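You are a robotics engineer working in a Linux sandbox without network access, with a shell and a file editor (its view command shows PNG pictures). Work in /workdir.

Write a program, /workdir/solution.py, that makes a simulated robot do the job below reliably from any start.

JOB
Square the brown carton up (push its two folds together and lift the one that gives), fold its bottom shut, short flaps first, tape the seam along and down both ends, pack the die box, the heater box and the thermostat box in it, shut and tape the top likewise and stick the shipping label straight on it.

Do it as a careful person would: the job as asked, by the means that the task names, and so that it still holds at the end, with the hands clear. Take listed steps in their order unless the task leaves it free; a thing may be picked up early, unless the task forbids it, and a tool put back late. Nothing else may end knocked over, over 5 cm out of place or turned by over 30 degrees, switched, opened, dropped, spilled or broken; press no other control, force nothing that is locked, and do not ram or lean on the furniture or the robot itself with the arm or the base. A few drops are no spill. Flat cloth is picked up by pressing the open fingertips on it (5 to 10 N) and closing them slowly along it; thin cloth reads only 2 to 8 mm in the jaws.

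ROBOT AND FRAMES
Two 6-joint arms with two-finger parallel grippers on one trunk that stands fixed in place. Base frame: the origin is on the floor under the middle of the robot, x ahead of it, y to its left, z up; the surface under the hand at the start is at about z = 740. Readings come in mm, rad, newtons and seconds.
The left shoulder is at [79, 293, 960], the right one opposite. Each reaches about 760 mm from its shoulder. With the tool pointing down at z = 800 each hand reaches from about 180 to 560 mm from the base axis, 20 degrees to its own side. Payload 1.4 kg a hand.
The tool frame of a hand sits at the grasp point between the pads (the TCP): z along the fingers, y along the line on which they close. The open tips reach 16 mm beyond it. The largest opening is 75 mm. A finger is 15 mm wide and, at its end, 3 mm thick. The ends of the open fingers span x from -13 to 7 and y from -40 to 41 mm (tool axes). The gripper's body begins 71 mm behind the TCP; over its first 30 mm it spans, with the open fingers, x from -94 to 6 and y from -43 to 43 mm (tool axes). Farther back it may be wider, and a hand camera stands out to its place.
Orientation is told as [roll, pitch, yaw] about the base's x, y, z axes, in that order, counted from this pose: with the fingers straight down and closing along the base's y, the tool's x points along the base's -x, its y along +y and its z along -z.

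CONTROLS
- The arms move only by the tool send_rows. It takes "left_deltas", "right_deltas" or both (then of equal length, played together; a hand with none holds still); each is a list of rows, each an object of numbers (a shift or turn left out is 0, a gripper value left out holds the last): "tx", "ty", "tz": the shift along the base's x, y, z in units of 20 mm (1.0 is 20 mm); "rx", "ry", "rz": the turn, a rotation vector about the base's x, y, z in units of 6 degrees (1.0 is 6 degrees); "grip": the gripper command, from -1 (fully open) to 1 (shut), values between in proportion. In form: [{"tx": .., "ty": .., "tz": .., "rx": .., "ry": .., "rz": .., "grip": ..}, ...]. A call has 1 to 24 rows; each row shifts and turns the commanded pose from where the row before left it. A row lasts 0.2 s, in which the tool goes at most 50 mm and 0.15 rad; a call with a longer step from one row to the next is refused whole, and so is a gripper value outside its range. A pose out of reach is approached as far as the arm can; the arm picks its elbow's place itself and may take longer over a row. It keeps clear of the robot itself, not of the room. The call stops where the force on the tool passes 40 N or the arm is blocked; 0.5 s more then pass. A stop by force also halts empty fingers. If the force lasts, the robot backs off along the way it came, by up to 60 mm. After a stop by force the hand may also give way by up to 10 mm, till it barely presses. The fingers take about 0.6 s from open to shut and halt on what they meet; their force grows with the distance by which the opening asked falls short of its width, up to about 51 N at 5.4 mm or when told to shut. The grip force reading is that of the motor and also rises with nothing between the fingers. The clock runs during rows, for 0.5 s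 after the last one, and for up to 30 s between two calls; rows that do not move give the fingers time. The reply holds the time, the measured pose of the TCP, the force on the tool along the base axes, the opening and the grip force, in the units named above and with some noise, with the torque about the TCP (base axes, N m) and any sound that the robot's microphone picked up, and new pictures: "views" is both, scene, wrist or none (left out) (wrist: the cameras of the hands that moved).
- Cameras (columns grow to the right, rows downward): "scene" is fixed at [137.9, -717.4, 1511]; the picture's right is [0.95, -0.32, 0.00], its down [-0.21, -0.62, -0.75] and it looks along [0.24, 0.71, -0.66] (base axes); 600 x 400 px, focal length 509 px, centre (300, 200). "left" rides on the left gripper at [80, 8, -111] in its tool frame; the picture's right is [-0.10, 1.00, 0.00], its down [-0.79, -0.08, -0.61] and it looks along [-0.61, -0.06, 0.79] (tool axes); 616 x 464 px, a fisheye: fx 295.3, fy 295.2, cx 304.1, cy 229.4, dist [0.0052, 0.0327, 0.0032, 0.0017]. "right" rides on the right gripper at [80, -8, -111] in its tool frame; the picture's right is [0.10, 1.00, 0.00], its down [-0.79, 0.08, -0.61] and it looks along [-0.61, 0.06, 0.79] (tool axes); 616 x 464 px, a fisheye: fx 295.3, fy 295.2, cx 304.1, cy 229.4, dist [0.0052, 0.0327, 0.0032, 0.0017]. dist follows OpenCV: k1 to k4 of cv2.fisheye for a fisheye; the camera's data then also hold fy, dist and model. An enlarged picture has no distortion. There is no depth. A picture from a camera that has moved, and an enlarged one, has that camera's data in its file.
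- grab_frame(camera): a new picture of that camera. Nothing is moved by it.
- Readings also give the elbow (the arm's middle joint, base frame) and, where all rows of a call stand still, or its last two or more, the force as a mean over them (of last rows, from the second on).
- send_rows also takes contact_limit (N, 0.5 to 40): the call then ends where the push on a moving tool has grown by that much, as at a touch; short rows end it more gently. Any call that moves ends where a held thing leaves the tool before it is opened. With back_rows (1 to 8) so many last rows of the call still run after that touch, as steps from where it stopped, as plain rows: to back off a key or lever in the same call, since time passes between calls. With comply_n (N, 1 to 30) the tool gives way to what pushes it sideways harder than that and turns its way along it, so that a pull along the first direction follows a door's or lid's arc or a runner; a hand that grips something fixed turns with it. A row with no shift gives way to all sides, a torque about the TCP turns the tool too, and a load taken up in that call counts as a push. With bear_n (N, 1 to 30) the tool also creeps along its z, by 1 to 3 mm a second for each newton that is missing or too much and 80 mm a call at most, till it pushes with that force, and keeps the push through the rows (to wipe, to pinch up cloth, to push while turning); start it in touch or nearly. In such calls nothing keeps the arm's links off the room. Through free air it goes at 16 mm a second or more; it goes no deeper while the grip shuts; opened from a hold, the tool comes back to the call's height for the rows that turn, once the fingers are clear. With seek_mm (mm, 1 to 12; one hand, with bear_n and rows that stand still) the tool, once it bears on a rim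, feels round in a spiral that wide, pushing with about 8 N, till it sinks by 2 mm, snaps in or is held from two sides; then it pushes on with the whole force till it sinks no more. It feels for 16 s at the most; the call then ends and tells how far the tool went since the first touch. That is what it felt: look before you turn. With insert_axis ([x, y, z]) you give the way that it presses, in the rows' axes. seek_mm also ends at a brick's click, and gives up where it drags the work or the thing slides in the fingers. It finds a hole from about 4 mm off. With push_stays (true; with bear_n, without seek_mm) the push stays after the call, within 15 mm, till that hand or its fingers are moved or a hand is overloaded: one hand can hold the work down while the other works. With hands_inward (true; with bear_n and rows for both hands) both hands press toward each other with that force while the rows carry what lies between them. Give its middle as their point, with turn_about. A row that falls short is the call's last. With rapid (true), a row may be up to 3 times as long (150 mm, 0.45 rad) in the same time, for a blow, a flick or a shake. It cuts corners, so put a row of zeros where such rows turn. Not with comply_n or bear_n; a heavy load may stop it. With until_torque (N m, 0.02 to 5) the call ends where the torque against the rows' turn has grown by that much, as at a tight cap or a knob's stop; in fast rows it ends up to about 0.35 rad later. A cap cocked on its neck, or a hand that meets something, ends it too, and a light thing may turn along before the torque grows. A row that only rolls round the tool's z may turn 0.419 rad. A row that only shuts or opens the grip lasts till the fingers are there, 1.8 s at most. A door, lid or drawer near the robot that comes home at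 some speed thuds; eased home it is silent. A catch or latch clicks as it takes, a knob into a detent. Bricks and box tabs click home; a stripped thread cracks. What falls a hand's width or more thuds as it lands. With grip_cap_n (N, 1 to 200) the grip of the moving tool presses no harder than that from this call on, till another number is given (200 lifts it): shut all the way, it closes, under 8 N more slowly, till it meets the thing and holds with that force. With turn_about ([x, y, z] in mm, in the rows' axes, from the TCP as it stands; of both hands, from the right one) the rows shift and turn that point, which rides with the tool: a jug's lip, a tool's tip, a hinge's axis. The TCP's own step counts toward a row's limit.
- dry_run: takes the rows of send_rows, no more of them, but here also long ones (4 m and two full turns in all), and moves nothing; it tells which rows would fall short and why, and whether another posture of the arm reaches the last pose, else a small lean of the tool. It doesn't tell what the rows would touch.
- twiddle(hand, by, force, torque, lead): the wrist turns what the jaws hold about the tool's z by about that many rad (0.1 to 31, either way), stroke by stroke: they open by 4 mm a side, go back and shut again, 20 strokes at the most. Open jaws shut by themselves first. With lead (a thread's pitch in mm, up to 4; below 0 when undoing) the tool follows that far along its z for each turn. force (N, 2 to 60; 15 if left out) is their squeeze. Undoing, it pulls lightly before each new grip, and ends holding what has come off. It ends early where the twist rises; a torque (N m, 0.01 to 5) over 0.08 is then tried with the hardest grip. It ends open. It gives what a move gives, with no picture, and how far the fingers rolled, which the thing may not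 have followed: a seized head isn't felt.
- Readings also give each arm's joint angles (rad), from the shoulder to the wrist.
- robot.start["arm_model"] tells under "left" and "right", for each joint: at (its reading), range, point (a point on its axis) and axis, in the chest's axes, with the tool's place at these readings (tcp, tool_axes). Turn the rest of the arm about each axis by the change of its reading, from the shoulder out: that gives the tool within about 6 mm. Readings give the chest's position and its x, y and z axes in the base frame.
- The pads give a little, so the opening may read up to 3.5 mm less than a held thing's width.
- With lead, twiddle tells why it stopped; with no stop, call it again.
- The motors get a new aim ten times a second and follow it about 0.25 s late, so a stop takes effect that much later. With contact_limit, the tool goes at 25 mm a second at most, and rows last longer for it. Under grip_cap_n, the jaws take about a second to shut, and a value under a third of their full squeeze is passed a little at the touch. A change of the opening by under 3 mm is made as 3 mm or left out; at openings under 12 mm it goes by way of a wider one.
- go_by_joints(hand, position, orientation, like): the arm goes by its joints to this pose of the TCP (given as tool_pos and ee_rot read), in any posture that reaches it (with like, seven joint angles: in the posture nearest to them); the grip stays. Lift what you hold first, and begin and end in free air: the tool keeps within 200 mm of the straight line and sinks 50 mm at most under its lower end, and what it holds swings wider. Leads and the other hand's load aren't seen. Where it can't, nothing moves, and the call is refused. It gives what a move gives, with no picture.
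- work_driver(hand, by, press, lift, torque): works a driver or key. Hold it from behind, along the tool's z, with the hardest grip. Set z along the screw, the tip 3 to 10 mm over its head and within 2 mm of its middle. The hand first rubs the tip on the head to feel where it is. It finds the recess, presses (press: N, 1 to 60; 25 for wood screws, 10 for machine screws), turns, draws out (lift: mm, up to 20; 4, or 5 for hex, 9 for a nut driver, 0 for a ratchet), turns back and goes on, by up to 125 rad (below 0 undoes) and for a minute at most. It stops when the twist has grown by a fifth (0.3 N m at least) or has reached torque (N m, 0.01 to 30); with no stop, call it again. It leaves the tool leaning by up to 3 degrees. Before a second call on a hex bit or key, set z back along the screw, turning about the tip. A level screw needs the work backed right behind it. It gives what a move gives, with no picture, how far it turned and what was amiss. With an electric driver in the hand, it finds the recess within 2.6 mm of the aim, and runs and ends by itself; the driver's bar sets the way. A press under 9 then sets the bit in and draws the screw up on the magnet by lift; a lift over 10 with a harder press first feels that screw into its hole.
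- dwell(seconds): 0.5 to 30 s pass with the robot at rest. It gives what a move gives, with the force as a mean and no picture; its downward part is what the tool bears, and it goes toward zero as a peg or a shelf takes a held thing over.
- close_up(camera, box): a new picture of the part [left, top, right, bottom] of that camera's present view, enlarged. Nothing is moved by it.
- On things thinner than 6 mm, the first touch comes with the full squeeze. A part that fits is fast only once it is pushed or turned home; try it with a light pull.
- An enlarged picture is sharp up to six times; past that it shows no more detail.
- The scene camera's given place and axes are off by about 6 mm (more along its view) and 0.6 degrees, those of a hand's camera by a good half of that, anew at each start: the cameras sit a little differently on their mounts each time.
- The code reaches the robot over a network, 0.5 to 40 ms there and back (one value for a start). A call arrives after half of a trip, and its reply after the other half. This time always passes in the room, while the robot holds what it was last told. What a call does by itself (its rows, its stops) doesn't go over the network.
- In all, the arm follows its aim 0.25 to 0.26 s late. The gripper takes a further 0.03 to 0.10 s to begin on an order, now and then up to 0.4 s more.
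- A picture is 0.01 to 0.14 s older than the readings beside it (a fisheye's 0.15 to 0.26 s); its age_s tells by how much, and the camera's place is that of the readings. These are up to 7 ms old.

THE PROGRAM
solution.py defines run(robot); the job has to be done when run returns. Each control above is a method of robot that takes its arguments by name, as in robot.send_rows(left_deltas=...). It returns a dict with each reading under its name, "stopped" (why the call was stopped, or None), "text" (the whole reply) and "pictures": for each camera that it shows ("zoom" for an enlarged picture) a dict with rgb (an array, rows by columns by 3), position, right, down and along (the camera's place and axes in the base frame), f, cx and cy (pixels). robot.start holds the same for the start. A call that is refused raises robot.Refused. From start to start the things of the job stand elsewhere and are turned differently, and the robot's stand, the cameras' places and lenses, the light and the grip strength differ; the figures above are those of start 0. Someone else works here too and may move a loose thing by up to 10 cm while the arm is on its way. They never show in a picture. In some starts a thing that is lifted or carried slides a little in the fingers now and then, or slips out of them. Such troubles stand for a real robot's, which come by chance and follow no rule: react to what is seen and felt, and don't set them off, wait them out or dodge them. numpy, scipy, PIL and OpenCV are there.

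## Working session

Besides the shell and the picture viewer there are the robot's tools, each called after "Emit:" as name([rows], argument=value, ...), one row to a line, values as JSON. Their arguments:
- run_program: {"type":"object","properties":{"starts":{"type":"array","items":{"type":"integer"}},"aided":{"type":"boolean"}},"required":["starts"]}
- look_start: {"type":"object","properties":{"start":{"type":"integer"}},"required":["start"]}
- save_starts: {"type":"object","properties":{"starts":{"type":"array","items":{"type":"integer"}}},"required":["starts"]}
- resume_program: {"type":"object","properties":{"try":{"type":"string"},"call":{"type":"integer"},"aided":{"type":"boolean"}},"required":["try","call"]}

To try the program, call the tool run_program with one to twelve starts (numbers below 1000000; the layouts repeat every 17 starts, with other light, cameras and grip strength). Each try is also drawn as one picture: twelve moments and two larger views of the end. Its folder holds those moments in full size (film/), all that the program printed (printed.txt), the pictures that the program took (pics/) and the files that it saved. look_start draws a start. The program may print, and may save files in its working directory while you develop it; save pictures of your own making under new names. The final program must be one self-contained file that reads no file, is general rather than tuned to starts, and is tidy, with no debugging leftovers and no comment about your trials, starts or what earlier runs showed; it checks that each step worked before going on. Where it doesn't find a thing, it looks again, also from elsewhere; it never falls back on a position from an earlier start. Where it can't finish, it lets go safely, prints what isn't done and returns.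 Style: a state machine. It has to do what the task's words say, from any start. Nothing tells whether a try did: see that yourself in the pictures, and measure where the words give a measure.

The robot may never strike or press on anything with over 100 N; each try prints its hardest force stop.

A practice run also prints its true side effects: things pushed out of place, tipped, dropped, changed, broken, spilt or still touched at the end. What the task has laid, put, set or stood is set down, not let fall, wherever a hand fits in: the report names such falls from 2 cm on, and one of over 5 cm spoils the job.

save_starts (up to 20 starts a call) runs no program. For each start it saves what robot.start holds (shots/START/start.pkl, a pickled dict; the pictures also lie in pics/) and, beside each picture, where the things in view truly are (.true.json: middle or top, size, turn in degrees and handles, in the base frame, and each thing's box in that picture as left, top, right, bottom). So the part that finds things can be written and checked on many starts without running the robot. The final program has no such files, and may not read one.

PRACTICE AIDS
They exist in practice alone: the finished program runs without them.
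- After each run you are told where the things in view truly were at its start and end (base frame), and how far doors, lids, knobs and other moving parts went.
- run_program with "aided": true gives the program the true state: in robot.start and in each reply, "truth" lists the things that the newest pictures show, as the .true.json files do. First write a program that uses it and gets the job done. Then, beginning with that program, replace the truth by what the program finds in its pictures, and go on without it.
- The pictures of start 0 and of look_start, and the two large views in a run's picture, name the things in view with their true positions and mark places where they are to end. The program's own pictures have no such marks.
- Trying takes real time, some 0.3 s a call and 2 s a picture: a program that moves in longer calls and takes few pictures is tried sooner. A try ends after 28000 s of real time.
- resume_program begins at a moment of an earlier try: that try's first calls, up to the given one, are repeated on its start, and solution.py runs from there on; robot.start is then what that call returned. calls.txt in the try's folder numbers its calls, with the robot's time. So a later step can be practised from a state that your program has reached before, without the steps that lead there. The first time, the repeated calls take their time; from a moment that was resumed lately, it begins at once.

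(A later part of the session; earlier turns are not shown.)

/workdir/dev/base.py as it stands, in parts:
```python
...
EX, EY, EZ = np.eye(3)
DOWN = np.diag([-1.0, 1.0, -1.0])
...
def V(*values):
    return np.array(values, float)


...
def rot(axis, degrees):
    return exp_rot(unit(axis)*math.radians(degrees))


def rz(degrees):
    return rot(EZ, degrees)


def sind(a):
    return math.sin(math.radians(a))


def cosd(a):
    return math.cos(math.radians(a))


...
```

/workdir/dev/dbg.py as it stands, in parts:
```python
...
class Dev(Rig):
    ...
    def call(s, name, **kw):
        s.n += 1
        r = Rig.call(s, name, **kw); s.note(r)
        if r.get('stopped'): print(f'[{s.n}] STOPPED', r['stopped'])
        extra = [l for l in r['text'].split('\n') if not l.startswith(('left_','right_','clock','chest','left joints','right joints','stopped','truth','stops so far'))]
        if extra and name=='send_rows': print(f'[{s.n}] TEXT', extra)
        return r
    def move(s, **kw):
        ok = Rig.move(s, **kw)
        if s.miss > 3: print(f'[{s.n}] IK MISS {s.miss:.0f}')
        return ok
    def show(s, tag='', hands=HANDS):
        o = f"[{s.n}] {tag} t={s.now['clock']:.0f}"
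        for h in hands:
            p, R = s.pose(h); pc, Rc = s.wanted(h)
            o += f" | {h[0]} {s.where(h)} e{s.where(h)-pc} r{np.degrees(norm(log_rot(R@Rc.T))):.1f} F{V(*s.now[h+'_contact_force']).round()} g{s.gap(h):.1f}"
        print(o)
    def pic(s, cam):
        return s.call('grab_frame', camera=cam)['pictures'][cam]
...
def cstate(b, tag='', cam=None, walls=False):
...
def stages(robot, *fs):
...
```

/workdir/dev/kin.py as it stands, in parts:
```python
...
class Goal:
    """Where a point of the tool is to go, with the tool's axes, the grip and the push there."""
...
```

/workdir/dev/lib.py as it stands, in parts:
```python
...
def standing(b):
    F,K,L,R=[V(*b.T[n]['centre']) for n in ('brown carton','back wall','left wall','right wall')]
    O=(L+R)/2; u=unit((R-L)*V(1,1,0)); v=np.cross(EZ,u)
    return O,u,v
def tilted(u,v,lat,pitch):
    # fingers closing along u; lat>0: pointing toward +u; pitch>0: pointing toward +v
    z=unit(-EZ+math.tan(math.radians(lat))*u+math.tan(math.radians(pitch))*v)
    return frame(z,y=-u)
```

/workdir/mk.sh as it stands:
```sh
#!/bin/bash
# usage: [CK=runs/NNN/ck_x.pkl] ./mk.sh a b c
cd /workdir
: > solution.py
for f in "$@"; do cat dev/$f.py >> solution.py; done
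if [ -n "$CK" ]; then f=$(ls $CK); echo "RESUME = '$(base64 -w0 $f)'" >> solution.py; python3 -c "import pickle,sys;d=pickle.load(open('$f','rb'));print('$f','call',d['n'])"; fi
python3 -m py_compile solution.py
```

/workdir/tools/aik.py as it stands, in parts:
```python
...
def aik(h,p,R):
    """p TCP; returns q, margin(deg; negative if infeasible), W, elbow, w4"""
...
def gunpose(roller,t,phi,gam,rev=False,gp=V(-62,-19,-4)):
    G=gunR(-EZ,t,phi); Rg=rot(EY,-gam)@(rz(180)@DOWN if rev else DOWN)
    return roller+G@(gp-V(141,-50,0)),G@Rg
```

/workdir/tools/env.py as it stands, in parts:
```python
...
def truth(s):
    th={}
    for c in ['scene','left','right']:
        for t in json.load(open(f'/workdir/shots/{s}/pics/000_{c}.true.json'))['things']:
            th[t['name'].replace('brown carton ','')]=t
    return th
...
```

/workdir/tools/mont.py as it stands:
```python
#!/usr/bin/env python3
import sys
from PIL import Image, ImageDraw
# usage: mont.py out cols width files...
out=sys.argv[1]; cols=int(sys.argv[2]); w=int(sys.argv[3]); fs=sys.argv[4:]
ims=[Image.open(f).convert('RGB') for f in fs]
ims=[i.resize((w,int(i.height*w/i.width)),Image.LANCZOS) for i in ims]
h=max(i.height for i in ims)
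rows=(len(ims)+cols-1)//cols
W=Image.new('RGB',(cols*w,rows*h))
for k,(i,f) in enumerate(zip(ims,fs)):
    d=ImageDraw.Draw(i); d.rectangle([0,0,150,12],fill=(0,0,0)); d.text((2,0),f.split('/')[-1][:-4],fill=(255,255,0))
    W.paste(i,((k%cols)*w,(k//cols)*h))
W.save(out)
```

```bash
cd /workdir && cat > dev/e16.py <<'E'
def shorts(b,S): pass
def longs(b,S):
    b.pic('scene')
    O,u,v=standing(b); u=rz(b.T['brown carton']['yaw'])@EX; v=np.cross(EZ,u); print(O,u)
    H=O+51*EZ-72*v; n=v
    def g(d,z,a=None,F=0):
        return Goal(H-10*u+d*n+z*EZ,tilted(u,v,25,35),1,push=None if a is None else F*(cosd(a)*n-sind(a)*EZ))
    def back(d,z,F=0): return Goal(O+47*EZ+10*u+(74+6+d)*n+z*EZ,tilted(u,v,-35,0),1,push=-F*n)
    b.move(left=[g(-30,110),g(-25,60)],right=[back(25,95),back(25,-14),back(3,-14)],settle=3); b.show('ready'); cstate(b,cam='scene')
    for d,z,a,F in ((-6,60,0,2),(8,60,10,5),(20,57,20,6),(32,51,35,6),(41,44,45,6),(52,22,70,6),(53,4,90,6),(53,0,90,9)):
        b.move(left=g(d,z,a,F),right=back(3,-14,F*cosd(a)*0.7),speed=60); b.show(f'd{d} z{z}'); cstate(b,cam='scene')
    b.call('dwell',seconds=10)
    b.move(left=[g(50,22),g(20,70),g(10,110)],speed=80); cstate(b,'free',cam='scene')
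def run(robot): stages(robot,shorts,longs)
E
CK=runs/037*/ck_shorts.pkl ./mk.sh base kin cam dbg lib e16; cat runs/037*/printed.txt | head -24
```

```text
runs/037_start7/ck_shorts.pkl call 122
[ 371.5 -138.5  861. ] [ 0.1 -1.   0. ]
[80] ready t=90 | l [348.7 -12.7 970.7] e[-5.2  4.   2.7] r0.7 F[ 0.  1. -2.] g0.0 | r [ 386.5 -243.5  894. ] e[-0.4  1.9 -0. ] r0.6 F[ 3. -1. -0.] g0.0
[81]  C[301.0, -128.0, 861.0] yaw-81.0 tilt90 kb=-4 kt=1 kw=106 fb=0 ft=0 lb=0 lw=74 rb=1 rt=0 rw=74
[82] d-2 z60 t=92 | l [351.9 -36.8 968.2] e[-4.9 -0.2  0.2] r1.0 F[-3.  3. -1.] g0.0 | r [ 385.2 -239.9  895. ] e[-1.7  5.5  1. ] r1.5 F[ 2. -2.  0.] g0.0
[83]  C[300.0, -130.0, 861.0] yaw-81.0 tilt90 kb=-4 kt=1 kw=105 fb=0 ft=0 lb=4 lw=75 rb=1 rt=0 rw=75
[84] d20 z57 t=92 | l [354.3 -50.9 964.4] e[-5.7  7.4 -0.6] r1.9 F[-3.  7.  2.] g0.0 | r [ 385.  -239.6  895. ] e[-1.9  5.8  1. ] r1.5 F[ 1. -4. -1.] g0.0
[85]  C[301.0, -131.0, 861.0] yaw-81.0 tilt90 kb=-4 kt=1 kw=104 fb=-2 ft=0 lb=16 lw=76 rb=1 rt=0 rw=76
[86] d41 z44 t=94 | l [360.8 -66.8 951.6] e[-2.1 12.3 -0.4] r2.4 F[-4.  8.  3.] g0.0 | r [ 384.6 -242.3  893.8] e[-2.3  3.1 -0.2] r1.1 F[ 2. -4.  1.] g0.0
[87]  C[301.0, -137.0, 861.0] yaw-81.0 tilt90 kb=-4 kt=2 kw=102 fb=-5 lb=34 lt=0 lw=78 rb=1 rt=0 rw=78
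[88] d52 z22 t=95 | l [366.3 -85.  929.5] e[ 1.8  5.  -0.5] r1.4 F[0. 3. 7.] g0.0 | r [ 383.8 -243.3  893.4] e[-3.2  2.1 -0.6] r1.0 F[ 1. -2. -0.] g0.0
[89]  C[301.0, -145.0, 861.0] yaw-82.0 tilt90 kb=-4 kt=2 kw=94 fb=-4 lb=67 lt=0 lw=86 rb=1 rt=0 rw=86
[90] d53 z2 t=96 | l [366.9 -88.  903.7] e[ 2.2  3.  -6.3] r1.6 F[0. 0. 4.] g0.0 | r [ 383.7 -243.3  893.4] e[-3.3  2.1 -0.6] r1.0 F[ 0. -2. -0.] g0.0
[91]  C[300.0, -147.0, 861.0] yaw-82.0 tilt90 kb=-4 kt=1 kw=93 fb=-2 ft=0 lb=100 lt=0 lw=87 rb=1 rt=0 rw=87
[92] d51 z-15 t=97 | l [373.7 -88.9 900.4] e[9.4 0.1 7.4] r2.4 F[-0.  1. 12.] g0.0 | r [ 383.8 -243.3  893.4] e[-3.2  2.1 -0.6] r1.0 F[1. 0. 1.] g0.0
[93]  C[303.0, -146.0, 861.0] yaw-82.0 tilt90 kb=-5 kt=3 kw=93 fb=-2 ft=0 lb=103 lt=0 lw=87 rb=1 rt=0 rw=87
[94] d50 z-30 t=98 | l [377.6 -87.5 883.4] e[13.4  0.5  5.4] r2.9 F[-0. -1.  5.] g0.0 | r [ 383.8 -242.8  893.9] e[-3.1  2.6 -0.1] r1.2 F[ 1. -1.  0.] g0.0
[95]  C[300.0, -127.0, 861.0] yaw-86.0 tilt90 kb=-7 kt=2 kw=93 fb=-1 ft=0 lb=118 lt=0 lw=87 rb=1 rt=0 rw=87
[96] d48 z-45 t=99 | l [366.  -90.8 870.6] e[ 2.1 -4.7  7.6] r2.1 F[ 2. -1. 12.] g0.0 | r [ 383.7 -242.3  894.1] e[-3.3  3.1  0.1] r1.3 F[ 1. -0. -0.] g0.0
[97]  C[292.0, -114.0, 861.0] yaw-87.0 tilt90 kb=-7 kt=1 kw=93 fb=-1 ft=3 lb=110 lt=0 lw=87 rb=1 rt=0 rw=87
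[99] free C[290.0, -104.0, 861.0] yaw-86.0 tilt90 kb=-7 kw=93 fb=-1 ft=1 lb=60 lt=0 lw=87 rb=1 rt=0 rw=87
[ 362.5 -101.5  861. ] [ 0.1 -1.   0. ]
[103] ready t=105 | l [353.1   5.3 894.9] e[-1.5 -0.9  0.9] r0.8 F[-1.  0.  1.] g0.0 | r [ 373.  -224.   969.2] e[1.4 0.2 1.2] r0.7 F[ 2. -1.  1.] g0.0
[104]  C[290.0, -104.0, 861.0] yaw-86.0 tilt90 kb=-7 kt=1 kw=93 fb=-1 ft=1 lb=60 lt=0 lw=87 rb=1 rw=87
[105] d-2 z60 t=106 | l [350.9   2.  892.5] e[-3.6 -4.2 -1.5] r1.5 F[-1.  2.  2.] g0.0 | r [ 368.3 -200.5  967.9] e[-1.8  3.7 -0.1] r0.9 F[ 4. -2.  1.] g0.0
```

Emit:
resume_program(try="037_start7", call=122, aided=true)

```text
start 7: the program ran to its end; ended at 140 s after 24 calls; force stops 0; side effects: sc carton back is still touched; picture: runs/038_start7/film.png
truly, at the start (base frame, mm): brown carton middle [395.0, -84.0, 742.0], turned -103.0 degrees; die box middle [309.0, 111.0, 760.0], turned -2.0 degrees; brown carton inside top [351.0, -74.0, 813.0], turned -103.0 degrees; heater box middle [246.0, 216.0, 758.0], turned -96.0 degrees; thermostat box middle [367.0, 236.0, 759.0], turned -125.0 degrees; shipping label middle [493.0, 194.0, 815.0], turned -114.0 degrees; label feeder middle [517.0, 184.0, 777.0], turned -114.0 degrees; brown carton left bottom flap middle [321.0, -36.0, 748.0], turned to 0.0 degrees (shut 90.0, open 0.0); brown carton front bottom flap middle [310.0, -65.0, 742.0], turned to 0.0 degrees (shut 90.0, open 0.0); brown carton left wall middle [401.0, -55.0, 748.0], turned to 2.0 degrees (shut 90.0, open 0.0); brown carton back bottom flap middle [280.0, -201.0, 751.0], turned to 0.0 degrees (shut 90.0, open 0.0); brown carton back wall middle [364.0, -220.0, 751.0], turned to 178.0 degrees (shut 90.0, open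 0.0); brown carton left top flap middle [482.0, -73.0, 748.0], turned to 0.0 degrees (shut 90.0, open 0.0); brown carton front top flap middle [479.0, -103.0, 742.0], turned to 0.0 degrees (shut 90.0, open 0.0); brown carton back top flap middle [448.0, -239.0, 751.0], turned to 0.0 degrees (shut 90.0, open 0.0); leaflet middle [675.0, -159.0, 873.0], turned -77.0 degrees
truly, at the end (base frame, mm): brown carton middle [322.0, -89.0, 861.0], turned -109.0 degrees; brown carton inside top [390.0, -112.0, 906.0], turned -109.0 degrees; thermostat box middle [367.0, 236.0, 759.0], turned -125.0 degrees; shipping label middle [493.0, 194.0, 815.0], turned -114.0 degrees; brown carton back bottom flap middle [456.0, -140.0, 947.0], turned to -0.1 degrees (shut 90.0, open 0.0); brown carton back wall middle [456.0, -140.0, 861.0], turned to 91.8 degrees (shut 90.0, open 0.0); brown carton front bottom flap middle [323.0, -89.0, 948.0], turned to 1.2 degrees (shut 90.0, open 0.0); brown carton right bottom flap middle [368.0, -179.0, 920.0], turned to 70.9 degrees (shut 90.0, open 0.0); brown carton left bottom flap middle [412.0, -47.0, 926.0], turned to 59.9 degrees (shut 90.0, open 0.0); brown carton right wall middle [356.0, -211.0, 861.0], turned to 88.2 degrees (shut 90.0, open 0.0); brown carton back top flap middle [451.0, -138.0, 775.0], turned to 8.2 degrees (shut 90.0, open 0.0); brown carton left wall middle [422.0, -18.0, 861.0], turned to 88.2 degrees (shut 90.0, open 0.0); brown carton right top flap middle [355.0, -210.0, 779.0], turned to 0.3 degrees (shut 90.0, open 0.0); brown carton front top flap middle [322.0, -89.0, 775.0], turned to 0.3 degrees (shut 90.0, open 0.0); leaflet middle [675.0, -159.0, 873.0], turned -77.0 degrees; label feeder middle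 [517.0, 184.0, 777.0], turned -114.0 degrees
truly, parts that move: brown carton left bottom flap turns from 90 (shut) to 0 (open) degrees: 0 at the start, 0 to 118 on the way, 59.9 at the end; brown carton front bottom flap turns from 90 (shut) to 0 (open) degrees: 0 at the start, -5.1 to 7.1 on the way, 1.2 at the end; brown carton left wall turns from 90 (shut) to 0 (open) degrees: 2 at the start, 2 to 90.6 on the way, 88.2 at the end; brown carton back bottom flap turns from 90 (shut) to 0 (open) degrees: 0 at the start, -8.2 to 5.8 on the way, -0.1 at the end; brown carton back wall turns from 90 (shut) to 0 (open) degrees: 178 at the start, 89.4 to 178 on the way, 91.8 at the end; brown carton left top flap turns from 90 (shut) to 0 (open) degrees: 0 at the start, 0 to 0 on the way, -0 at the end; brown carton front top flap turns from 90 (shut) to 0 (open) degrees: 0 at the start, 0 to 3.3 on the way, 0.3 at the end; brown carton back top flap turns from 90 (shut) to 0 (open) degrees: 0 at the start, 0 to 19.4 on the way, 8.2 at the end
dy t=120 | l [ 276.8 -118.3  971.3] e[ 0.8 -0.3 -0.7] r0.6 F[ 1.  0. -0.] g0.0 | r [ 458.6 -137.5  895.1] e[2.6 0.5 1.1] r0.6 F[-2. -1.  2.] g0.0
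[127]  C[295.0, -123.0, 861.0] yaw-92.0 tilt90 kb=-6 kt=1 kw=93 fb=-0 lb=60 lt=0 lw=87 rb=71 rt=0 rw=87
[128] d-6 z60 t=120 | l [ 298.3 -118.   976.2] e[3.3 0.  4.2] r1.4 F[-2.  3. -1.] g0.0 | r [ 450.6 -138.5  894.7] e[-5.4 -0.5  0.7] r1.6 F[-2. -0.  0.] g0.0
[129]  C[302.0, -109.0, 862.0] yaw-98.0 tilt90 kb=-3 kt=1 kw=93 fb=1 lb=60 lt=0 lw=87 rb=71 rt=0 rw=87
[130] d8 z60 t=121 | l [ 312.4 -114.1  973.2] e[3.4 3.9 1.2] r1.0 F[-6.  4.  0.] g0.0 | r [ 449.7 -139.5  893.9] e[-6.3 -1.5 -0.1] r1.9 F[ 3. -1.  0.] g0.0
[131]  C[303.0, -98.0, 875.0] yaw-105.0 tilt96 kb=2 kt=0 kw=89 fb=7 lb=60 lt=0 lw=91 rb=71 rt=0 rw=91
[132] d20 z57 t=122 | l [ 315.8 -114.   963.8] e[-5.2  4.  -5.2] r1.4 F[-8.  5. -0.] g0.0 | r [ 453.5 -140.4  893.6] e[-2.5 -2.4 -0.4] r1.3 F[ 3. -2. -1.] g0.0
[133]  C[307.0, -99.0, 877.0] yaw-105.0 tilt97 kb=4 kt=1 kw=89 fb=7 ft=1 lb=60 lw=91 rb=71 rt=0 rw=91
[134] d32 z51 t=123 | l [ 316.6 -109.6  947.5] e[-16.4   8.3 -15.5] r4.9 F[-10.   5.   0.] g0.0 | r [ 456.9 -141.7  893. ] e[ 0.9 -3.7 -0.9] r1.2 F[ 3. -2.  0.] g0.0
[135]  C[312.0, -98.0, 876.0] yaw-106.0 tilt96 kb=4 kt=4 kw=90 fb=7 ft=1 lb=60 lw=90 rb=71 rt=0 rw=90
[136] d41 z44 t=124 | l [ 317.4 -106.4  934.3] e[-24.6  11.6 -21.7] r7.1 F[-9.  3.  0.] g0.0 | r [ 460.2 -142.5  892.7] e[ 4.2 -4.5 -1.3] r1.4 F[ 4. -2.  0.] g0.0
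[137]  C[315.0, -96.0, 877.0] yaw-106.0 tilt97 kb=6 kt=5 kw=90 fb=5 ft=1 lb=60 lw=90 rb=71 rt=0 rw=90
[138] d52 z22 t=125 | l [ 322.9 -105.4  920.4] e[-30.1  12.6 -13.6] r7.2 F[-10.   3.   8.] g0.0 | r [ 468.2 -145.8  891.1] e[12.2 -7.8 -2.9] r2.9 F[ 2. -2. -1.] g0.0
[139]  C[326.0, -96.0, 869.0] yaw-109.0 tilt94 kb=4 kt=14 kw=89 fb=7 ft=1 lb=60 lw=91 rb=71 rt=0 rw=91
[140] d53 z4 t=126 | l [ 326.1 -109.1  909.6] e[-27.9   8.9  -6.4] r6.4 F[-8.  3. 12.] g0.0 | r [ 476.8 -149.3  890.1] e[ 20.8 -11.3  -3.9] r4.9 F[ 2. -3. -2.] g0.0
[141]  C[335.0, -99.0, 861.0] yaw-109.0 tilt92 kb=4 kt=19 kw=89 fb=7 ft=0 lb=60 lw=91 rb=71 rt=0 rw=91
[142] d53 z0 t=127 | l [ 325.9 -109.4  907.6] e[-28.1   8.5  -4.4] r6.4 F[-11.   5.  16.] g0.0 | r [ 477.  -149.4  890. ] e[ 21.  -11.4  -4. ] r5.0 F[ 2. -2. -2.] g0.0
[143]  C[336.0, -99.0, 861.0] yaw-109.0 tilt92 kb=4 kt=19 kw=89 fb=7 ft=0 lb=60 lw=91 rb=71 rt=0 rw=91
[146] free C[322.0, -89.0, 861.0] yaw-109.0 tilt90 kb=-0 kt=8 kw=92 fb=1 lb=60 lt=-0 lw=88 rb=71 rt=0 rw=88
== CK longs call 146
```

```bash
cd /workdir
cat > dev/e17.py <<'E'
def shorts(b,S): pass
def creep(b,S):
    def flap(tag,path,secs):
        b.pic('scene')
        O,u,v=standing(b); u=rz(b.T['brown carton']['yaw'])@EX; v=np.cross(EZ,u)
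        def g(s,d,z,F=0): return Goal(O+47*EZ-s*101*u+d*s*u+z*EZ,tilted(u,v,s*15,10),1,push=-F*EZ)
        def both(*ks,**kw): b.move(left=[g(1,*k) for k in ks],right=[g(-1,*k) for k in ks],**kw)
        both((45,70),(48,40),settle=3)
        both(*path,speed=70); b.show(tag); cstate(b,'down',cam='scene')
        if secs: b.call('dwell',seconds=secs); cstate(b,'held',cam='scene')
        both((52,-10,3),(52,20,1),(45,70),speed=70); cstate(b,'free',cam='scene')
    P=[(52,10,4),(51,-15,4),(49,-30,4),(46,-47,4)]
    flap('a',P,0)
    flap('b',P,0)
    flap('c',P,25)
    b.call('dwell',seconds=20); cstate(b,'later',cam='scene')
    flap('d',P+[(36,-54,4),(28,-58,4)],0)
def run(robot): stages(robot,shorts,creep)
E
CK=runs/037*/ck_shorts.pkl ./mk.sh base kin cam dbg lib e17
```

```text
runs/037_start7/ck_shorts.pkl call 122
```

Emit:
resume_program(try="037_start7", call=122, aided=true)

```text
start 7: the program ran to its end; ended at 196 s after 40 calls; force stops 0; side effects: none; picture: runs/039_start7/film.png
truly, at the start (base frame, mm): brown carton middle [395.0, -84.0, 742.0], turned -103.0 degrees; die box middle [309.0, 111.0, 760.0], turned -2.0 degrees; brown carton inside top [351.0, -74.0, 813.0], turned -103.0 degrees; heater box middle [246.0, 216.0, 758.0], turned -96.0 degrees; thermostat box middle [367.0, 236.0, 759.0], turned -125.0 degrees; shipping label middle [493.0, 194.0, 815.0], turned -114.0 degrees; label feeder middle [517.0, 184.0, 777.0], turned -114.0 degrees; brown carton left bottom flap middle [321.0, -36.0, 748.0], turned to 0.0 degrees (shut 90.0, open 0.0); brown carton front bottom flap middle [310.0, -65.0, 742.0], turned to 0.0 degrees (shut 90.0, open 0.0); brown carton left wall middle [401.0, -55.0, 748.0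], turned to 2.0 degrees (shut 90.0, open 0.0); brown carton back bottom flap middle [280.0, -201.0, 751.0], turned to 0.0 degrees (shut 90.0, open 0.0); brown carton back wall middle [364.0, -220.0, 751.0], turned to 178.0 degrees (shut 90.0, open 0.0); brown carton left top flap middle [482.0, -73.0, 748.0], turned to 0.0 degrees (shut 90.0, open 0.0); brown carton front top flap middle [479.0, -103.0, 742.0], turned to 0.0 degrees (shut 90.0, open 0.0); brown carton back top flap middle [448.0, -239.0, 751.0], turned to 0.0 degrees (shut 90.0, open 0.0); leaflet middle [675.0, -159.0, 873.0], turned -77.0 degrees
truly, at the end (base frame, mm): brown carton middle [331.0, -106.0, 861.0], turned -96.0 degrees; die box middle [309.0, 111.0, 760.0], turned -2.0 degrees; brown carton inside top [402.0, -114.0, 906.0], turned -96.0 degrees; heater box middle [246.0, 216.0, 758.0], turned -96.0 degrees; thermostat box middle [367.0, 236.0, 759.0], turned -125.0 degrees; shipping label middle [493.0, 194.0, 815.0], turned -114.0 degrees; brown carton left bottom flap middle [407.0, -51.0, 914.0], turned to 80.3 degrees (shut 90.0, open 0.0); brown carton right bottom flap middle [396.0, -183.0, 911.0], turned to 85.7 degrees (shut 90.0, open 0.0); brown carton front bottom flap middle [330.0, -106.0, 948.0], turned to -0.4 degrees (shut 90.0, open 0.0); brown carton back bottom flap middle [477.0, -128.0, 948.0], turned to -7.2 degrees (shut 90.0, open 0.0); brown carton right wall middle [391.0, -219.0, 861.0], turned to 87.2 degrees (shut 90.0, open 0.0); brown carton left wall middle [412.0, -16.0, 861.0], turned to 87.2 degrees (shut 90.0, open 0.0); brown carton back wall middle [473.0, -128.0, 861.0], turned to 92.8 degrees (shut 90.0, open 0.0); brown carton right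 top flap middle [391.0, -218.0, 779.0], turned to 0.0 degrees (shut 90.0, open 0.0); brown carton left top flap middle [412.0, -16.0, 779.0], turned to 0.0 degrees (shut 90.0, open 0.0); brown carton front top flap middle [330.0, -106.0, 775.0], turned to -0.4 degrees (shut 90.0, open 0.0)
truly, parts that move: brown carton left bottom flap turns from 90 (shut) to 0 (open) degrees: 0 at the start, 0 to 136 on the way, 80.3 at the end; brown carton front bottom flap turns from 90 (shut) to 0 (open) degrees: 0 at the start, -2.3 to 0 on the way, -0.4 at the end; brown carton left wall turns from 90 (shut) to 0 (open) degrees: 2 at the start, 2 to 88.5 on the way, 87.2 at the end; brown carton back bottom flap turns from 90 (shut) to 0 (open) degrees: 0 at the start, -8 to 0 on the way, -7.2 at the end; brown carton back wall turns from 90 (shut) to 0 (open) degrees: 178 at the start, 91.5 to 178 on the way, 92.8 at the end; brown carton left top flap turns from 90 (shut) to 0 (open) degrees: 0 at the start, 0 to 0 on the way, 0 at the end; brown carton front top flap turns from 90 (shut) to 0 (open) degrees: 0 at the start, -0.5 to 1.3 on the way, -0.4 at the end; brown carton back top flap turns from 90 (shut) to 0 (open) degrees: 0 at the start, 0 to 1 on the way, 1 at the end
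[128] a t=122 | l [371.1 -76.8 860.4] e[-1.9 -3.8 -0.6] r2.2 F[-1. -1.  7.] g0.0 | r [ 370.6 -181.5  861.1] e[-2.4  1.5  0.1] r1.0 F[0. 3. 8.] g0.0
[129] down C[308.0, -125.0, 861.0] yaw-92.0 tilt90 kb=-8 kw=92 fb=-2 ft=1 lb=136 lt=0 lw=88 rb=136 rt=0 rw=88
[131] free C[309.0, -124.0, 861.0] yaw-91.0 tilt90 kb=-7 kw=93 fb=-2 ft=1 lb=72 lt=0 lw=87 rb=74 rt=0 rw=87
[137] b t=130 | l [378.8 -75.9 861.3] e[-2.7 -1.9  0.3] r1.1 F[ 3. -3.  7.] g0.0 | r [ 376.7 -183.7  859.6] e[-2.8  0.3 -1.4] r0.9 F[-1.  2.  3.] g0.0
[138] down C[314.0, -121.0, 861.0] yaw-92.0 tilt90 kb=-8 kw=94 fb=-2 ft=1 lb=135 lt=0 lw=86 rb=140 rt=0 rw=86
[140] free C[317.0, -126.0, 861.0] yaw-92.0 tilt90 kb=-7 kw=93 fb=-1 ft=1 lb=75 lt=0 lw=87 rb=77 rt=0 rw=87
[146] c t=138 | l [386.9 -77.7 860.9] e[-3.5 -1.2 -0.1] r1.5 F[ 4. -4.  8.] g0.0 | r [ 382.2 -183.5  859.1] e[-4.4  3.  -1.9] r0.9 F[-0.  1.  4.] g0.0
[147] down C[321.0, -121.0, 861.0] yaw-93.0 tilt90 kb=-8 kw=94 fb=-2 ft=0 lb=136 lt=0 lw=86 rb=139 rt=0 rw=86
[149] held C[322.0, -121.0, 861.0] yaw-93.0 tilt90 kb=-8 kw=94 fb=-2 ft=0 lb=134 lt=0 lw=86 rb=140 rt=0 rw=86
[151] free C[322.0, -119.0, 861.0] yaw-93.0 tilt90 kb=-7 kw=93 fb=-1 ft=0 lb=80 lt=0 lw=87 rb=85 rt=0 rw=87
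[153] later C[322.0, -119.0, 861.0] yaw-93.0 tilt90 kb=-7 kw=93 fb=-1 ft=0 lb=80 lt=0 lw=87 rb=85 rt=0 rw=87
[159] d t=193 | l [390.5 -72.6 862.9] e[ -7.3 -18.5  12.9] r3.6 F[ 2. -6.  8.] g0.0 | r [ 387.5 -184.3  854. ] e[-2.7 15.6  4. ] r2.6 F[-1.  5.  7.] g0.0
[160] down C[328.0, -116.0, 861.0] yaw-94.0 tilt90 kb=-8 kw=94 fb=-2 ft=-0 lb=134 lt=0 lw=86 rb=144 rt=0 rw=86
[162] free C[331.0, -106.0, 861.0] yaw-96.0 tilt90 kb=-7 kw=93 fb=-0 ft=-0 lb=80 lt=0 lw=87 rb=86 rt=0 rw=87
== CK creep call 162
```

```bash
cd /workdir
cat dev/e8.py dev/e9.py; ls runs; ls runs/014*/pics runs/016*/pics runs/013*/pics 2>/dev/null | grep png | tr '\n' ' '
```

```text
def gunR(n,t,phi):
    u=cosd(phi)*n+sind(phi)*t; v=sind(phi)*n-cosd(phi)*t
    return np.column_stack([u,v,np.cross(u,v)])
def run(robot):
    b = Dev(robot)
    g = b.T['red tape gun']; c = V(*g['centre']); G = rz(g['yaw'])
    gam=45
    Rg = rot(EY,-gam)@DOWN   # tool axes in gun frame
    gp = V(-62,-19,-4)
    roller = Rg.T@(V(141,-50,0)-gp)
    P=c+G@gp; O=(0,0,0)
    b.move(left=Goal(V(330,150,950),rot(EY,-20)@DOWN),right=Goal(P+90*EZ,G@Rg,-0.4,point=O),settle=3)
    b.move(right=Goal(P,point=O),speed=100,settle=2); b.show('at',['right'])
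    b.move(right=Goal(grip=1),hold=4); b.show('grip',['right']); b.pic('right')
    b.arm['right'].load=(3.0,Rg.T@(V(30,0,0)-gp))
    b.move(right=Goal(P+150*EZ,point=O),speed=100); b.show('lift',['right']); b.pic('scene'); print(b.T['red tape gun'], b.now['right_ft_torque'])
    n=-EZ; t=-EX
    S=V(500,-150,753+12.5)
    def go(p,phi,push=None,**kw):
        b.move(right=Goal(p,gunR(n,t,phi)@Rg,push=push,point=roller),**kw)
        print(f'[{b.n}] roller',b.where('right',roller),'want',p,'F',b.now['right_contact_force'],'gap',b.gap('right'))
    def look(p):
        pic=robot.start['pictures']['scene']; uv=project(pic,p); b.zoom('scene',[uv[0]-105,uv[1]-70,uv[0]+105,uv[1]+70])
    go(S+100*EZ,-35); look(S+50*EZ)
    go(S+20*EZ,-35,settle=2); look(S)
    go(S-5*EZ,-35,push=-4*EZ,speed=40); look(S)
    go(S-5*EZ+40*t,-35,push=-4*EZ,speed=40); look(S)
    go(S-5*EZ+100*t,-35,push=-4*EZ,speed=40); look(S+50*t)
    go(S+30*EZ+120*t,-35,speed=40); look(S+50*t)
    go(S+60*EZ+120*t,-35,speed=40); look(S+50*t)
    b.pic('scene')
def gunR(n,t,phi):
    u=cosd(phi)*n+sind(phi)*t; v=sind(phi)*n-cosd(phi)*t
    return np.column_stack([u,v,np.cross(u,v)])
def run(robot):
    b = Dev(robot)
    gam=45
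    Rg = rot(EY,-gam)@DOWN   # tool axes in gun frame
    gp = V(-62,-19,-4)
    roller = Rg.T@(V(141,-50,0)-gp)
    b.arm['right'].load=(4.0,Rg.T@(V(30,0,0)-gp))
    n=-EZ; t=-EX
    S=V(500,-150,753+12.5)
    sc=b.pic('scene')
    def go(p,phi,push=None,**kw):
        b.move(right=Goal(p,gunR(n,t,phi)@Rg,push=push,point=roller),**kw)
        print(f'[{b.n}] phi',phi,'roller',b.where('right',roller),'want',p,'F',b.now['right_contact_force'],'T',b.now['right_ft_torque'],'gap',b.gap('right'))
    def look(p):
        uv=project(sc,p); b.zoom('scene',[uv[0]-75,uv[1]-50,uv[0]+75,uv[1]+50])
        g=b.T.get('red tape gun'); print('   gun',g and (g['centre'],g['yaw'],g['tilt']), [x['name'] for x in b.newest if 'tape' in x['name']], b.T.get('brown carton',{}).get('centre'))
    go(S+20*EZ,-35,settle=2)
    S=V(400,-40,750+12.5)
    go(S+25*EZ,-35,settle=2)
    go(S-4*EZ,-35,push=-10*EZ,speed=40,hold=5)
    go(S-4*EZ+60*t,-35,push=-10*EZ,speed=30); look(S+30*t)
    go(S-4*EZ,-35,push=-10*EZ,speed=30); look(S+30*t)
    go(S+40*EZ,-35,speed=60); look(S+30*t)
    S=V(440,-200,753+12.5)
    go(S+30*EZ,25,speed=60,turn=20,settle=2); look(S)
    go(S-4*EZ,25,push=-10*EZ,speed=30,hold=4); look(S)
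    go(S-4*EZ+60*t,25,push=-10*EZ,speed=30); look(S+30*t)
    go(S+30*EZ+60*t,25,speed=30); look(S+30*t)
    S=V(560,-280,740+12.5)
    go(S+50*EZ,-60,speed=100,turn=20,settle=2)
    go(S-4*EZ,-60,push=-10*EZ,speed=30,hold=4); 
    go(S-4*EZ+50*t,-60,push=-10*EZ,speed=30); look(S+30*t)
    go(S+40*EZ+60*t,-60,speed=30); look(S+30*t)
    b.pic('scene')
002_start9
003_start2
004_start10
005_start13
006_start12
007_start12
008_start12
009_start12
010_start10
011_start2
012_start2
013_start2
014_start10
015_start10
016_start10
017_start8
018_start8
019_start8
020_start8
021_start8
022_start8
023_start8
024_start7
025_start7
026_start7
027_start7
028_start7
029_start7
030_start7
031_start7
032_start7
033_start7
034_start7
035_start7
036_start7
037_start7
038_start7
039_start7
034_scene.png 035_scene.png 037_scene.png 039_scene.png 041_scene.png 044_scene.png 000_left.png 000_right.png 000_scene.png 009_right.png 012_scene.png 014_zoom.png 019_zoom.png 021_zoom.png 023_zoom.png 026_zoom.png 028_zoom.png 030_zoom.png 031_scene.png 021_scene.png 034_zoom.png 036_zoom.png 038_zoom.png 044_zoom.png 046_zoom.png 049_zoom.png 051_zoom.png 060_zoom.png 062_zoom.png 063_scene.png 
```

```bash
cd /workdir && python3 tools/mont.py /tmp/m.png 3 520 runs/014*/pics/009_right.png runs/014*/pics/014_zoom.png runs/014*/pics/021_zoom.png runs/016*/pics/034_zoom.png runs/016*/pics/046_zoom.png runs/016*/pics/060_zoom.png 2>&1 | tail -2; ls runs/014*/pics runs/015*/pics runs/016*/pics | grep -v json | tr '\n' ' '
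```

```text
runs/014_start10/pics: 000_left.png 000_right.png 000_scene.png 009_right.png 012_scene.png 014_zoom.png 019_zoom.png 021_zoom.png 023_zoom.png 026_zoom.png 028_zoom.png 030_zoom.png 031_scene.png  runs/015_start10/pics: 020_scene.png 028_zoom.png 030_zoom.png 033_zoom.png 035_zoom.png 037_zoom.png 038_scene.png  runs/016_start10/pics: 021_scene.png 034_zoom.png 036_zoom.png 038_zoom.png 044_zoom.png 046_zoom.png 049_zoom.png 051_zoom.png 060_zoom.png 062_zoom.png 063_scene.png 
```

View /tmp/m.png

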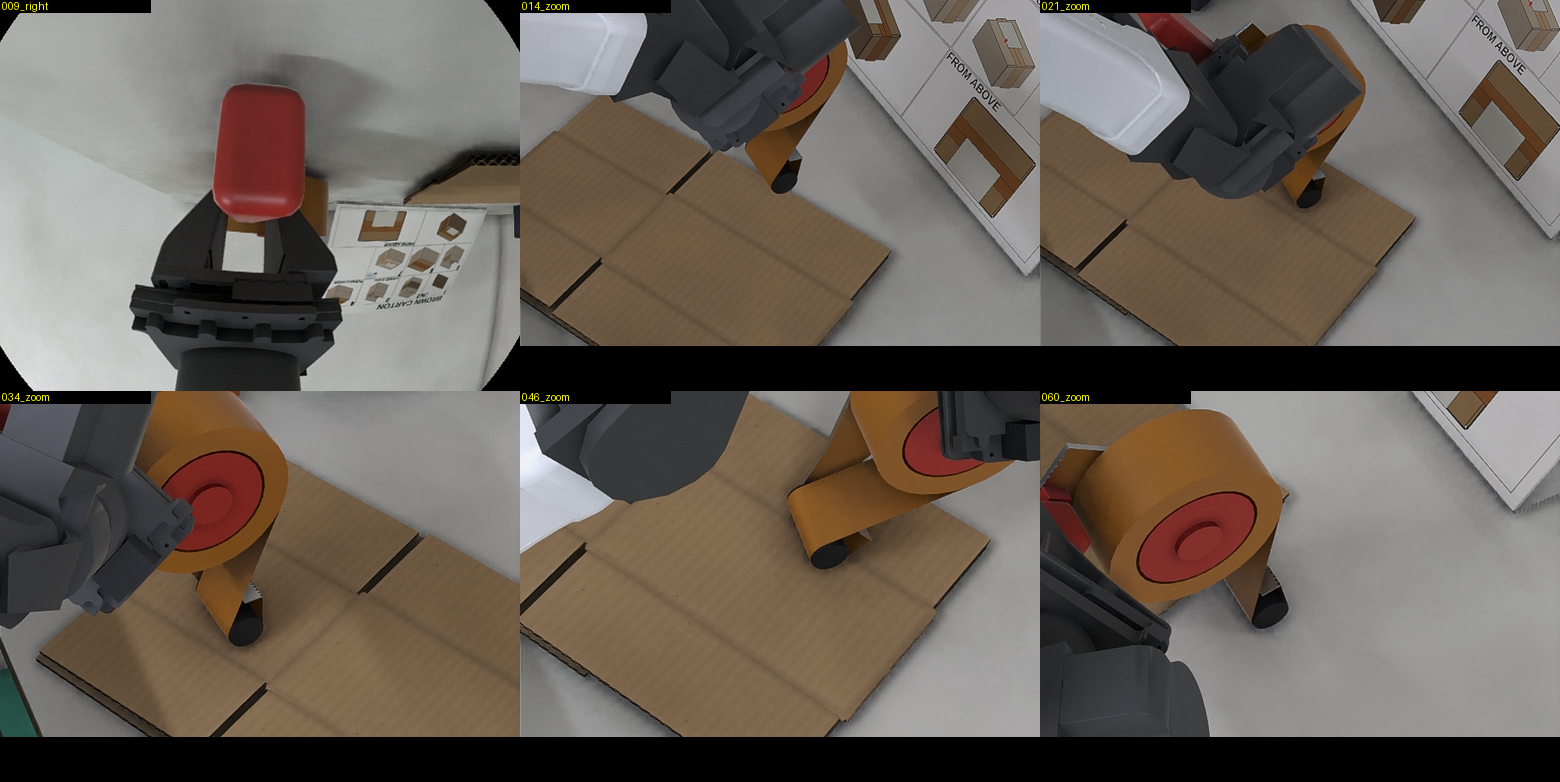

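```bash
cd /workdir && cat > /tmp/s1.py <<'E'
exec(open('/workdir/tools/aik.py').read())
def passm(C,hd,gam,rev,phis,top):
    t=rz(hd)@EX; worst=(99,None)
    pts=[(-120,-55,phis[0]),(-120,10,phis[0]),(0,12,(phis[0]+phis[1])/2),(118,10,phis[1]),(120,-55,phis[1]),(120,-55,phis[1]+25)]
    rad=1e9
    for a,z,phi in pts:
        p,R=gunpose(V(C[0],C[1],top+z)+a*t,t,phi,gam,rev)
        q,m,W,el,w4=aik('right',p,R)
        if m.min()<worst[0]: worst=(m.min(),int(m.argmin())+1)
        rad=min(rad,math.hypot(W[0]-60,W[1]+300))
    return worst,rad
for C in ((380,-140),(440,-140),(380,-60),(340,-200)):
  print('C',C)
  for rev,gam in ((1,-15),(1,0),(1,15),(1,30),(1,42),(0,30),(0,45),(0,55)):
    o=f'rev{rev} g{gam:3d}: '
    for hd in (75,90,105,120,135,150,165,180):
        r=[passm(C,hd,gam,rev,(-45,-45),top) for top in (914,846)]
        w=min(x[0] for x in r)
        o+=f'{hd}:{w[0]:4.0f}j{w[1]} '
    print(o)
E
python3 /tmp/s1.py
```

```text
C (380, -140)
rev1 g-15: 75: -28j4 90: -28j4 105: -31j4 120: -33j4 135: -34j4 150: -57j4 165:-111j2 180:-173j4 
rev1 g  0: 75:  10j5 90:   8j4 105:   6j4 120:   5j3 135:   4j3 150:  -4j3 165: -12j2 180: -64j4 
rev1 g 15: 75: -79j3 90:  12j5 105:  19j5 120:  13j3 135:  10j3 150:   8j3 165:  -3j3 180: -27j2 
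rev1 g 30: 75:-150j3 90: -80j3 105:  11j4 120:  24j5 135:  20j3 150:  18j3 165:  10j3 180:  -5j2 
rev1 g 42: 75:-185j3 90:-127j3 105: -58j3 120:   7j4 135:  29j4 150:  26j3 165:  22j3 180:  14j3 
rev0 g 30: 75: -77j3 90: -62j6 105: -61j6 120: -60j6 135: -55j6 150: -40j6 165: -23j6 180:   0j2 
rev0 g 45: 75:-125j3 90: -64j3 105: -59j6 120: -59j6 135: -60j6 150: -61j6 165: -44j6 180: -16j2 
rev0 g 55: 75:-153j3 90: -96j3 105: -50j6 120: -47j6 135: -56j6 150: -51j6 165: -61j6 180: -32j6 
C (440, -140)
rev1 g-15: 75: -17j4 90: -18j4 105: -19j4 120: -21j4 135: -23j4 150: -43j4 165: -89j4 180:-156j4 
rev1 g  0: 75:  15j5 90:  12j4 105:   9j4 120:   8j4 135:   8j4 150:  -1j3 165: -13j3 180: -66j4 
rev1 g 15: 75: -76j3 90:  17j5 105:  26j5 120:  23j3 135:  21j3 150:   8j3 165:  -3j3 180:   1j3 
rev1 g 30: 75:-167j3 90: -85j3 105:  13j3 120:  30j5 135:  30j3 150:  22j3 165:   8j3 180:   6j2 
rev1 g 42: 75:-210j3 90:-141j3 105: -62j3 120:  21j4 135:  35j5 150:  35j3 165:  18j3 180:  11j3 
rev0 g 30: 75: -92j3 90: -53j6 105: -58j6 120: -59j6 135: -47j6 150: -33j6 165: -12j6 180:   1j3 
rev0 g 45: 75:-148j3 90: -77j3 105: -51j6 120: -54j6 135: -57j6 150: -39j6 165: -19j6 180:   4j3 
rev0 g 55: 75:-178j3 90:-114j3 105: -61j6 120: -60j6 135: -58j6 150: -53j6 165: -30j6 180:   8j6 
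C (380, -60)
rev1 g-15: 75: -23j4 90: -19j4 105: -20j4 120: -22j4 135: -23j4 150: -26j4 165: -51j4 180:-112j4 
rev1 g  0: 75: -21j3 90:  14j4 105:  10j4 120:   8j4 135:   7j4 150:   7j4 165:  -4j3 180: -13j3 
rev1 g 15: 75:-165j3 90: -64j3 105:  17j5 120:  25j5 135:  20j3 150:  18j3 165:   6j3 180:  -3j3 
rev1 g 30: 75:-222j3 90:-155j3 105: -74j3 120:  21j3 135:  29j5 150:  27j3 165:  20j3 180:   7j3 
rev1 g 42: 75:-252j3 90:-197j3 105:-129j3 120: -52j3 135:  22j4 150:  34j5 165:  33j3 180:  17j3 
rev0 g 30: 75:-150j3 90: -80j3 105: -53j6 120: -57j6 135: -59j6 150: -47j6 165: -33j6 180: -10j6 
rev0 g 45: 75:-194j3 90:-135j3 105: -65j3 120: -50j6 135: -54j6 150: -59j6 165: -41j6 180: -20j6 
rev0 g 55: 75:-220j3 90:-166j3 105:-102j3 120: -61j6 135: -59j6 150: -59j6 165: -55j6 180: -32j6 
C (340, -200)
rev1 g-15: 75: -45j4 90: -51j4 105: -63j4 120: -63j4 135: -61j4 150:-112j2 165:-144j4 180: -70j4 
rev1 g  0: 75:   6j4 90:   1j3 105:  -6j3 120:  -9j3 135:  -7j3 150: -13j3 165: -52j2 180: -62j4 
rev1 g 15: 75: -21j3 90:  11j5 105:   6j3 120:   1j3 135:   0j3 150:   3j3 165:   5j3 180: -64j4 
rev1 g 30: 75: -88j3 90: -25j4 105:  14j4 120:  14j3 135:  10j3 150:  10j3 165:  13j2 180: -58j4 
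rev1 g 42: 75:-121j3 90: -67j3 105: -21j4 120:   4j4 135:  16j4 150:  16j3 165:   4j4 180: -42j4 
rev0 g 30: 75: -39j4 90: -58j6 105: -58j6 120: -52j6 135: -58j6 150: -62j6 165: -24j4 180: -47j4 
rev0 g 45: 75: -60j3 90: -36j6 105: -54j6 120: -52j6 135: -55j6 150: -46j6 165: -23j4 180: -52j4 
rev0 g 55: 75: -88j3 90: -50j4 105: -54j6 120: -41j6 135: -61j6 150: -53j6 165: -23j4 180: -52j4 
```

```bash
cd /workdir && cat > /tmp/s2.py <<'E'
exec(open('/workdir/tools/aik.py').read())
for gp in ((350,-400),(400,-450),(450,-500),(330,-520),(470,-400)):
  print('grip at',gp)
  for gam in (0,15,30,40):
    o=f' g{gam:3d}: '
    for yaw in (0,15,30,45,60,75,90,105):
        R=rz(yaw)@rot(EY,-gam)@rz(180)@DOWN
        w=min((aik('right',V(*gp,z),R)[1].min(),int(aik('right',V(*gp,z),R)[1].argmin())+1) for z in (765,850))
        o+=f'{yaw}:{w[0]:4.0f}j{w[1]} '
    print(o)
for s in range(17):
    T=truth(s); g=T.get('red tape gun'); print(s, g and (g['centre'][:2],g['yaw']), 'carton',T['brown carton']['centre'][:2],T['brown carton']['yaw'], 'leaflet',T.get('leaflet',{}).get('centre'),T.get('leaflet',{}).get('yaw'), [k for k in T if k not in ('red tape gun','brown carton','leaflet','inside','die box','heater box','thermostat box','shipping label','label feeder') and 'flap' not in k and 'wall' not in k])
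E
python3 /tmp/s2.py; python3 tools/mont.py /tmp/m.png 4 400 shots/{0,1,2,3,4,5,6,7,8,9,10,11,12,13,14,15}/pics/000_scene.png
```

```text
grip at (350, -400)
 g  0: 0: -40j6 15: -23j6 30:  -6j6 45:  10j6 60:  25j6 75:  40j6 90:  40j4 105:  40j4 
 g 15: 0: -37j6 15: -18j6 30:   1j6 45:  18j6 60:  33j6 75:  38j4 90:  33j4 105:  29j4 
 g 30: 0: -35j6 15: -14j6 30:   6j6 45:  25j6 60:  42j6 75:  33j4 90:  24j4 105:  16j4 
 g 40: 0: -35j6 15: -13j6 30:   9j6 45:  30j6 60:  42j4 75:  28j4 90:  17j4 105:   7j4 
grip at (400, -450)
 g  0: 0: -35j6 15: -19j6 30:  -2j6 45:  13j6 60:  29j6 75:  35j4 90:  34j4 105:  33j4 
 g 15: 0: -32j6 15: -14j6 30:   3j6 45:  20j6 60:  35j6 75:  30j4 90:  24j4 105:  18j4 
 g 30: 0: -31j6 15: -12j6 30:   7j6 45:  25j6 60:  36j4 75:  23j4 90:  12j4 105:   2j4 
 g 40: 0: -32j6 15: -12j6 30:   9j6 45:  29j6 60:  33j4 75:  17j4 90:   3j4 105: -11j4 
grip at (450, -500)
 g  0: 0: -32j6 15: -16j6 30:   0j6 45:  16j6 60:  27j4 75:  25j4 90:  23j4 105:  21j4 
 g 15: 0: -30j6 15: -12j6 30:   5j6 45:  21j6 60:  27j4 75:  18j4 90:   9j4 105:  -1j4 
 g 30: 0: -29j6 15: -11j6 30:   8j6 45:  26j6 60:  24j4 75:   8j4 90: -17j4 105: -43j3 
 g 40: 0: -30j6 15: -11j6 30:   9j6 45:  29j6 60:  21j4 75:  -1j4 90: -35j3 105: -65j3 
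grip at (330, -520)
 g  0: 0: -18j6 15:  -2j6 30:  14j6 45:  29j6 60:  37j4 75:  36j4 90:  35j4 105:  35j4 
 g 15: 0: -13j6 15:   5j6 30:  21j6 45:  37j6 60:  33j4 75:  27j4 90:  22j4 105:  18j4 
 g 30: 0: -10j6 15:   9j6 30:  27j6 45:  38j4 60:  26j4 75:  16j4 90:   7j4 105:  -1j4 
 g 40: 0: -10j6 15:  12j6 30:  32j6 45:  35j4 60:  20j4 75:   7j4 90:  -4j4 105: -15j4 
grip at (470, -400)
 g  0: 0: -47j6 15: -30j6 30: -14j6 45:   2j6 60:  18j6 75:  30j4 90:  28j4 105:  26j4 
 g 15: 0: -45j6 15: -27j6 30: -10j6 45:   7j6 60:  23j6 75:  29j4 90:  21j4 105:  12j4 
 g 30: 0: -45j6 15: -27j6 30:  -8j6 45:  11j6 60:  28j6 75:  25j4 90:  10j4 105:  -6j4 
 g 40: 0: -46j6 15: -28j6 30:  -8j6 45:  12j6 60:  32j6 75:  21j4 90:   2j4 105: -24j4 
0 ([414.0, -441.0], 30.0) carton [304.0, -127.0] -30.0 leaflet None None []Traceback (most recent call last):
  File "/tmp/s2.py", line 12, in <module>
    T=truth(s); g=T.get('red tape gun'); print(s, g and (g['centre'][:2],g['yaw']), 'carton',T['brown carton']['centre'][:2],T['brown carton']['yaw'], 'leaflet',T.get('leaflet',{}).get('centre'),T.get('leaflet',{}).get('yaw'), [k for k in T if k not in ('red tape gun','brown carton','leaflet','inside','die box','heater box','thermostat box','shipping label','label feeder') and 'flap' not in k and 'wall' not in k])
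                                                                                             ~^^^^^^^^^^^^^^^^
KeyError: 'brown carton'
```

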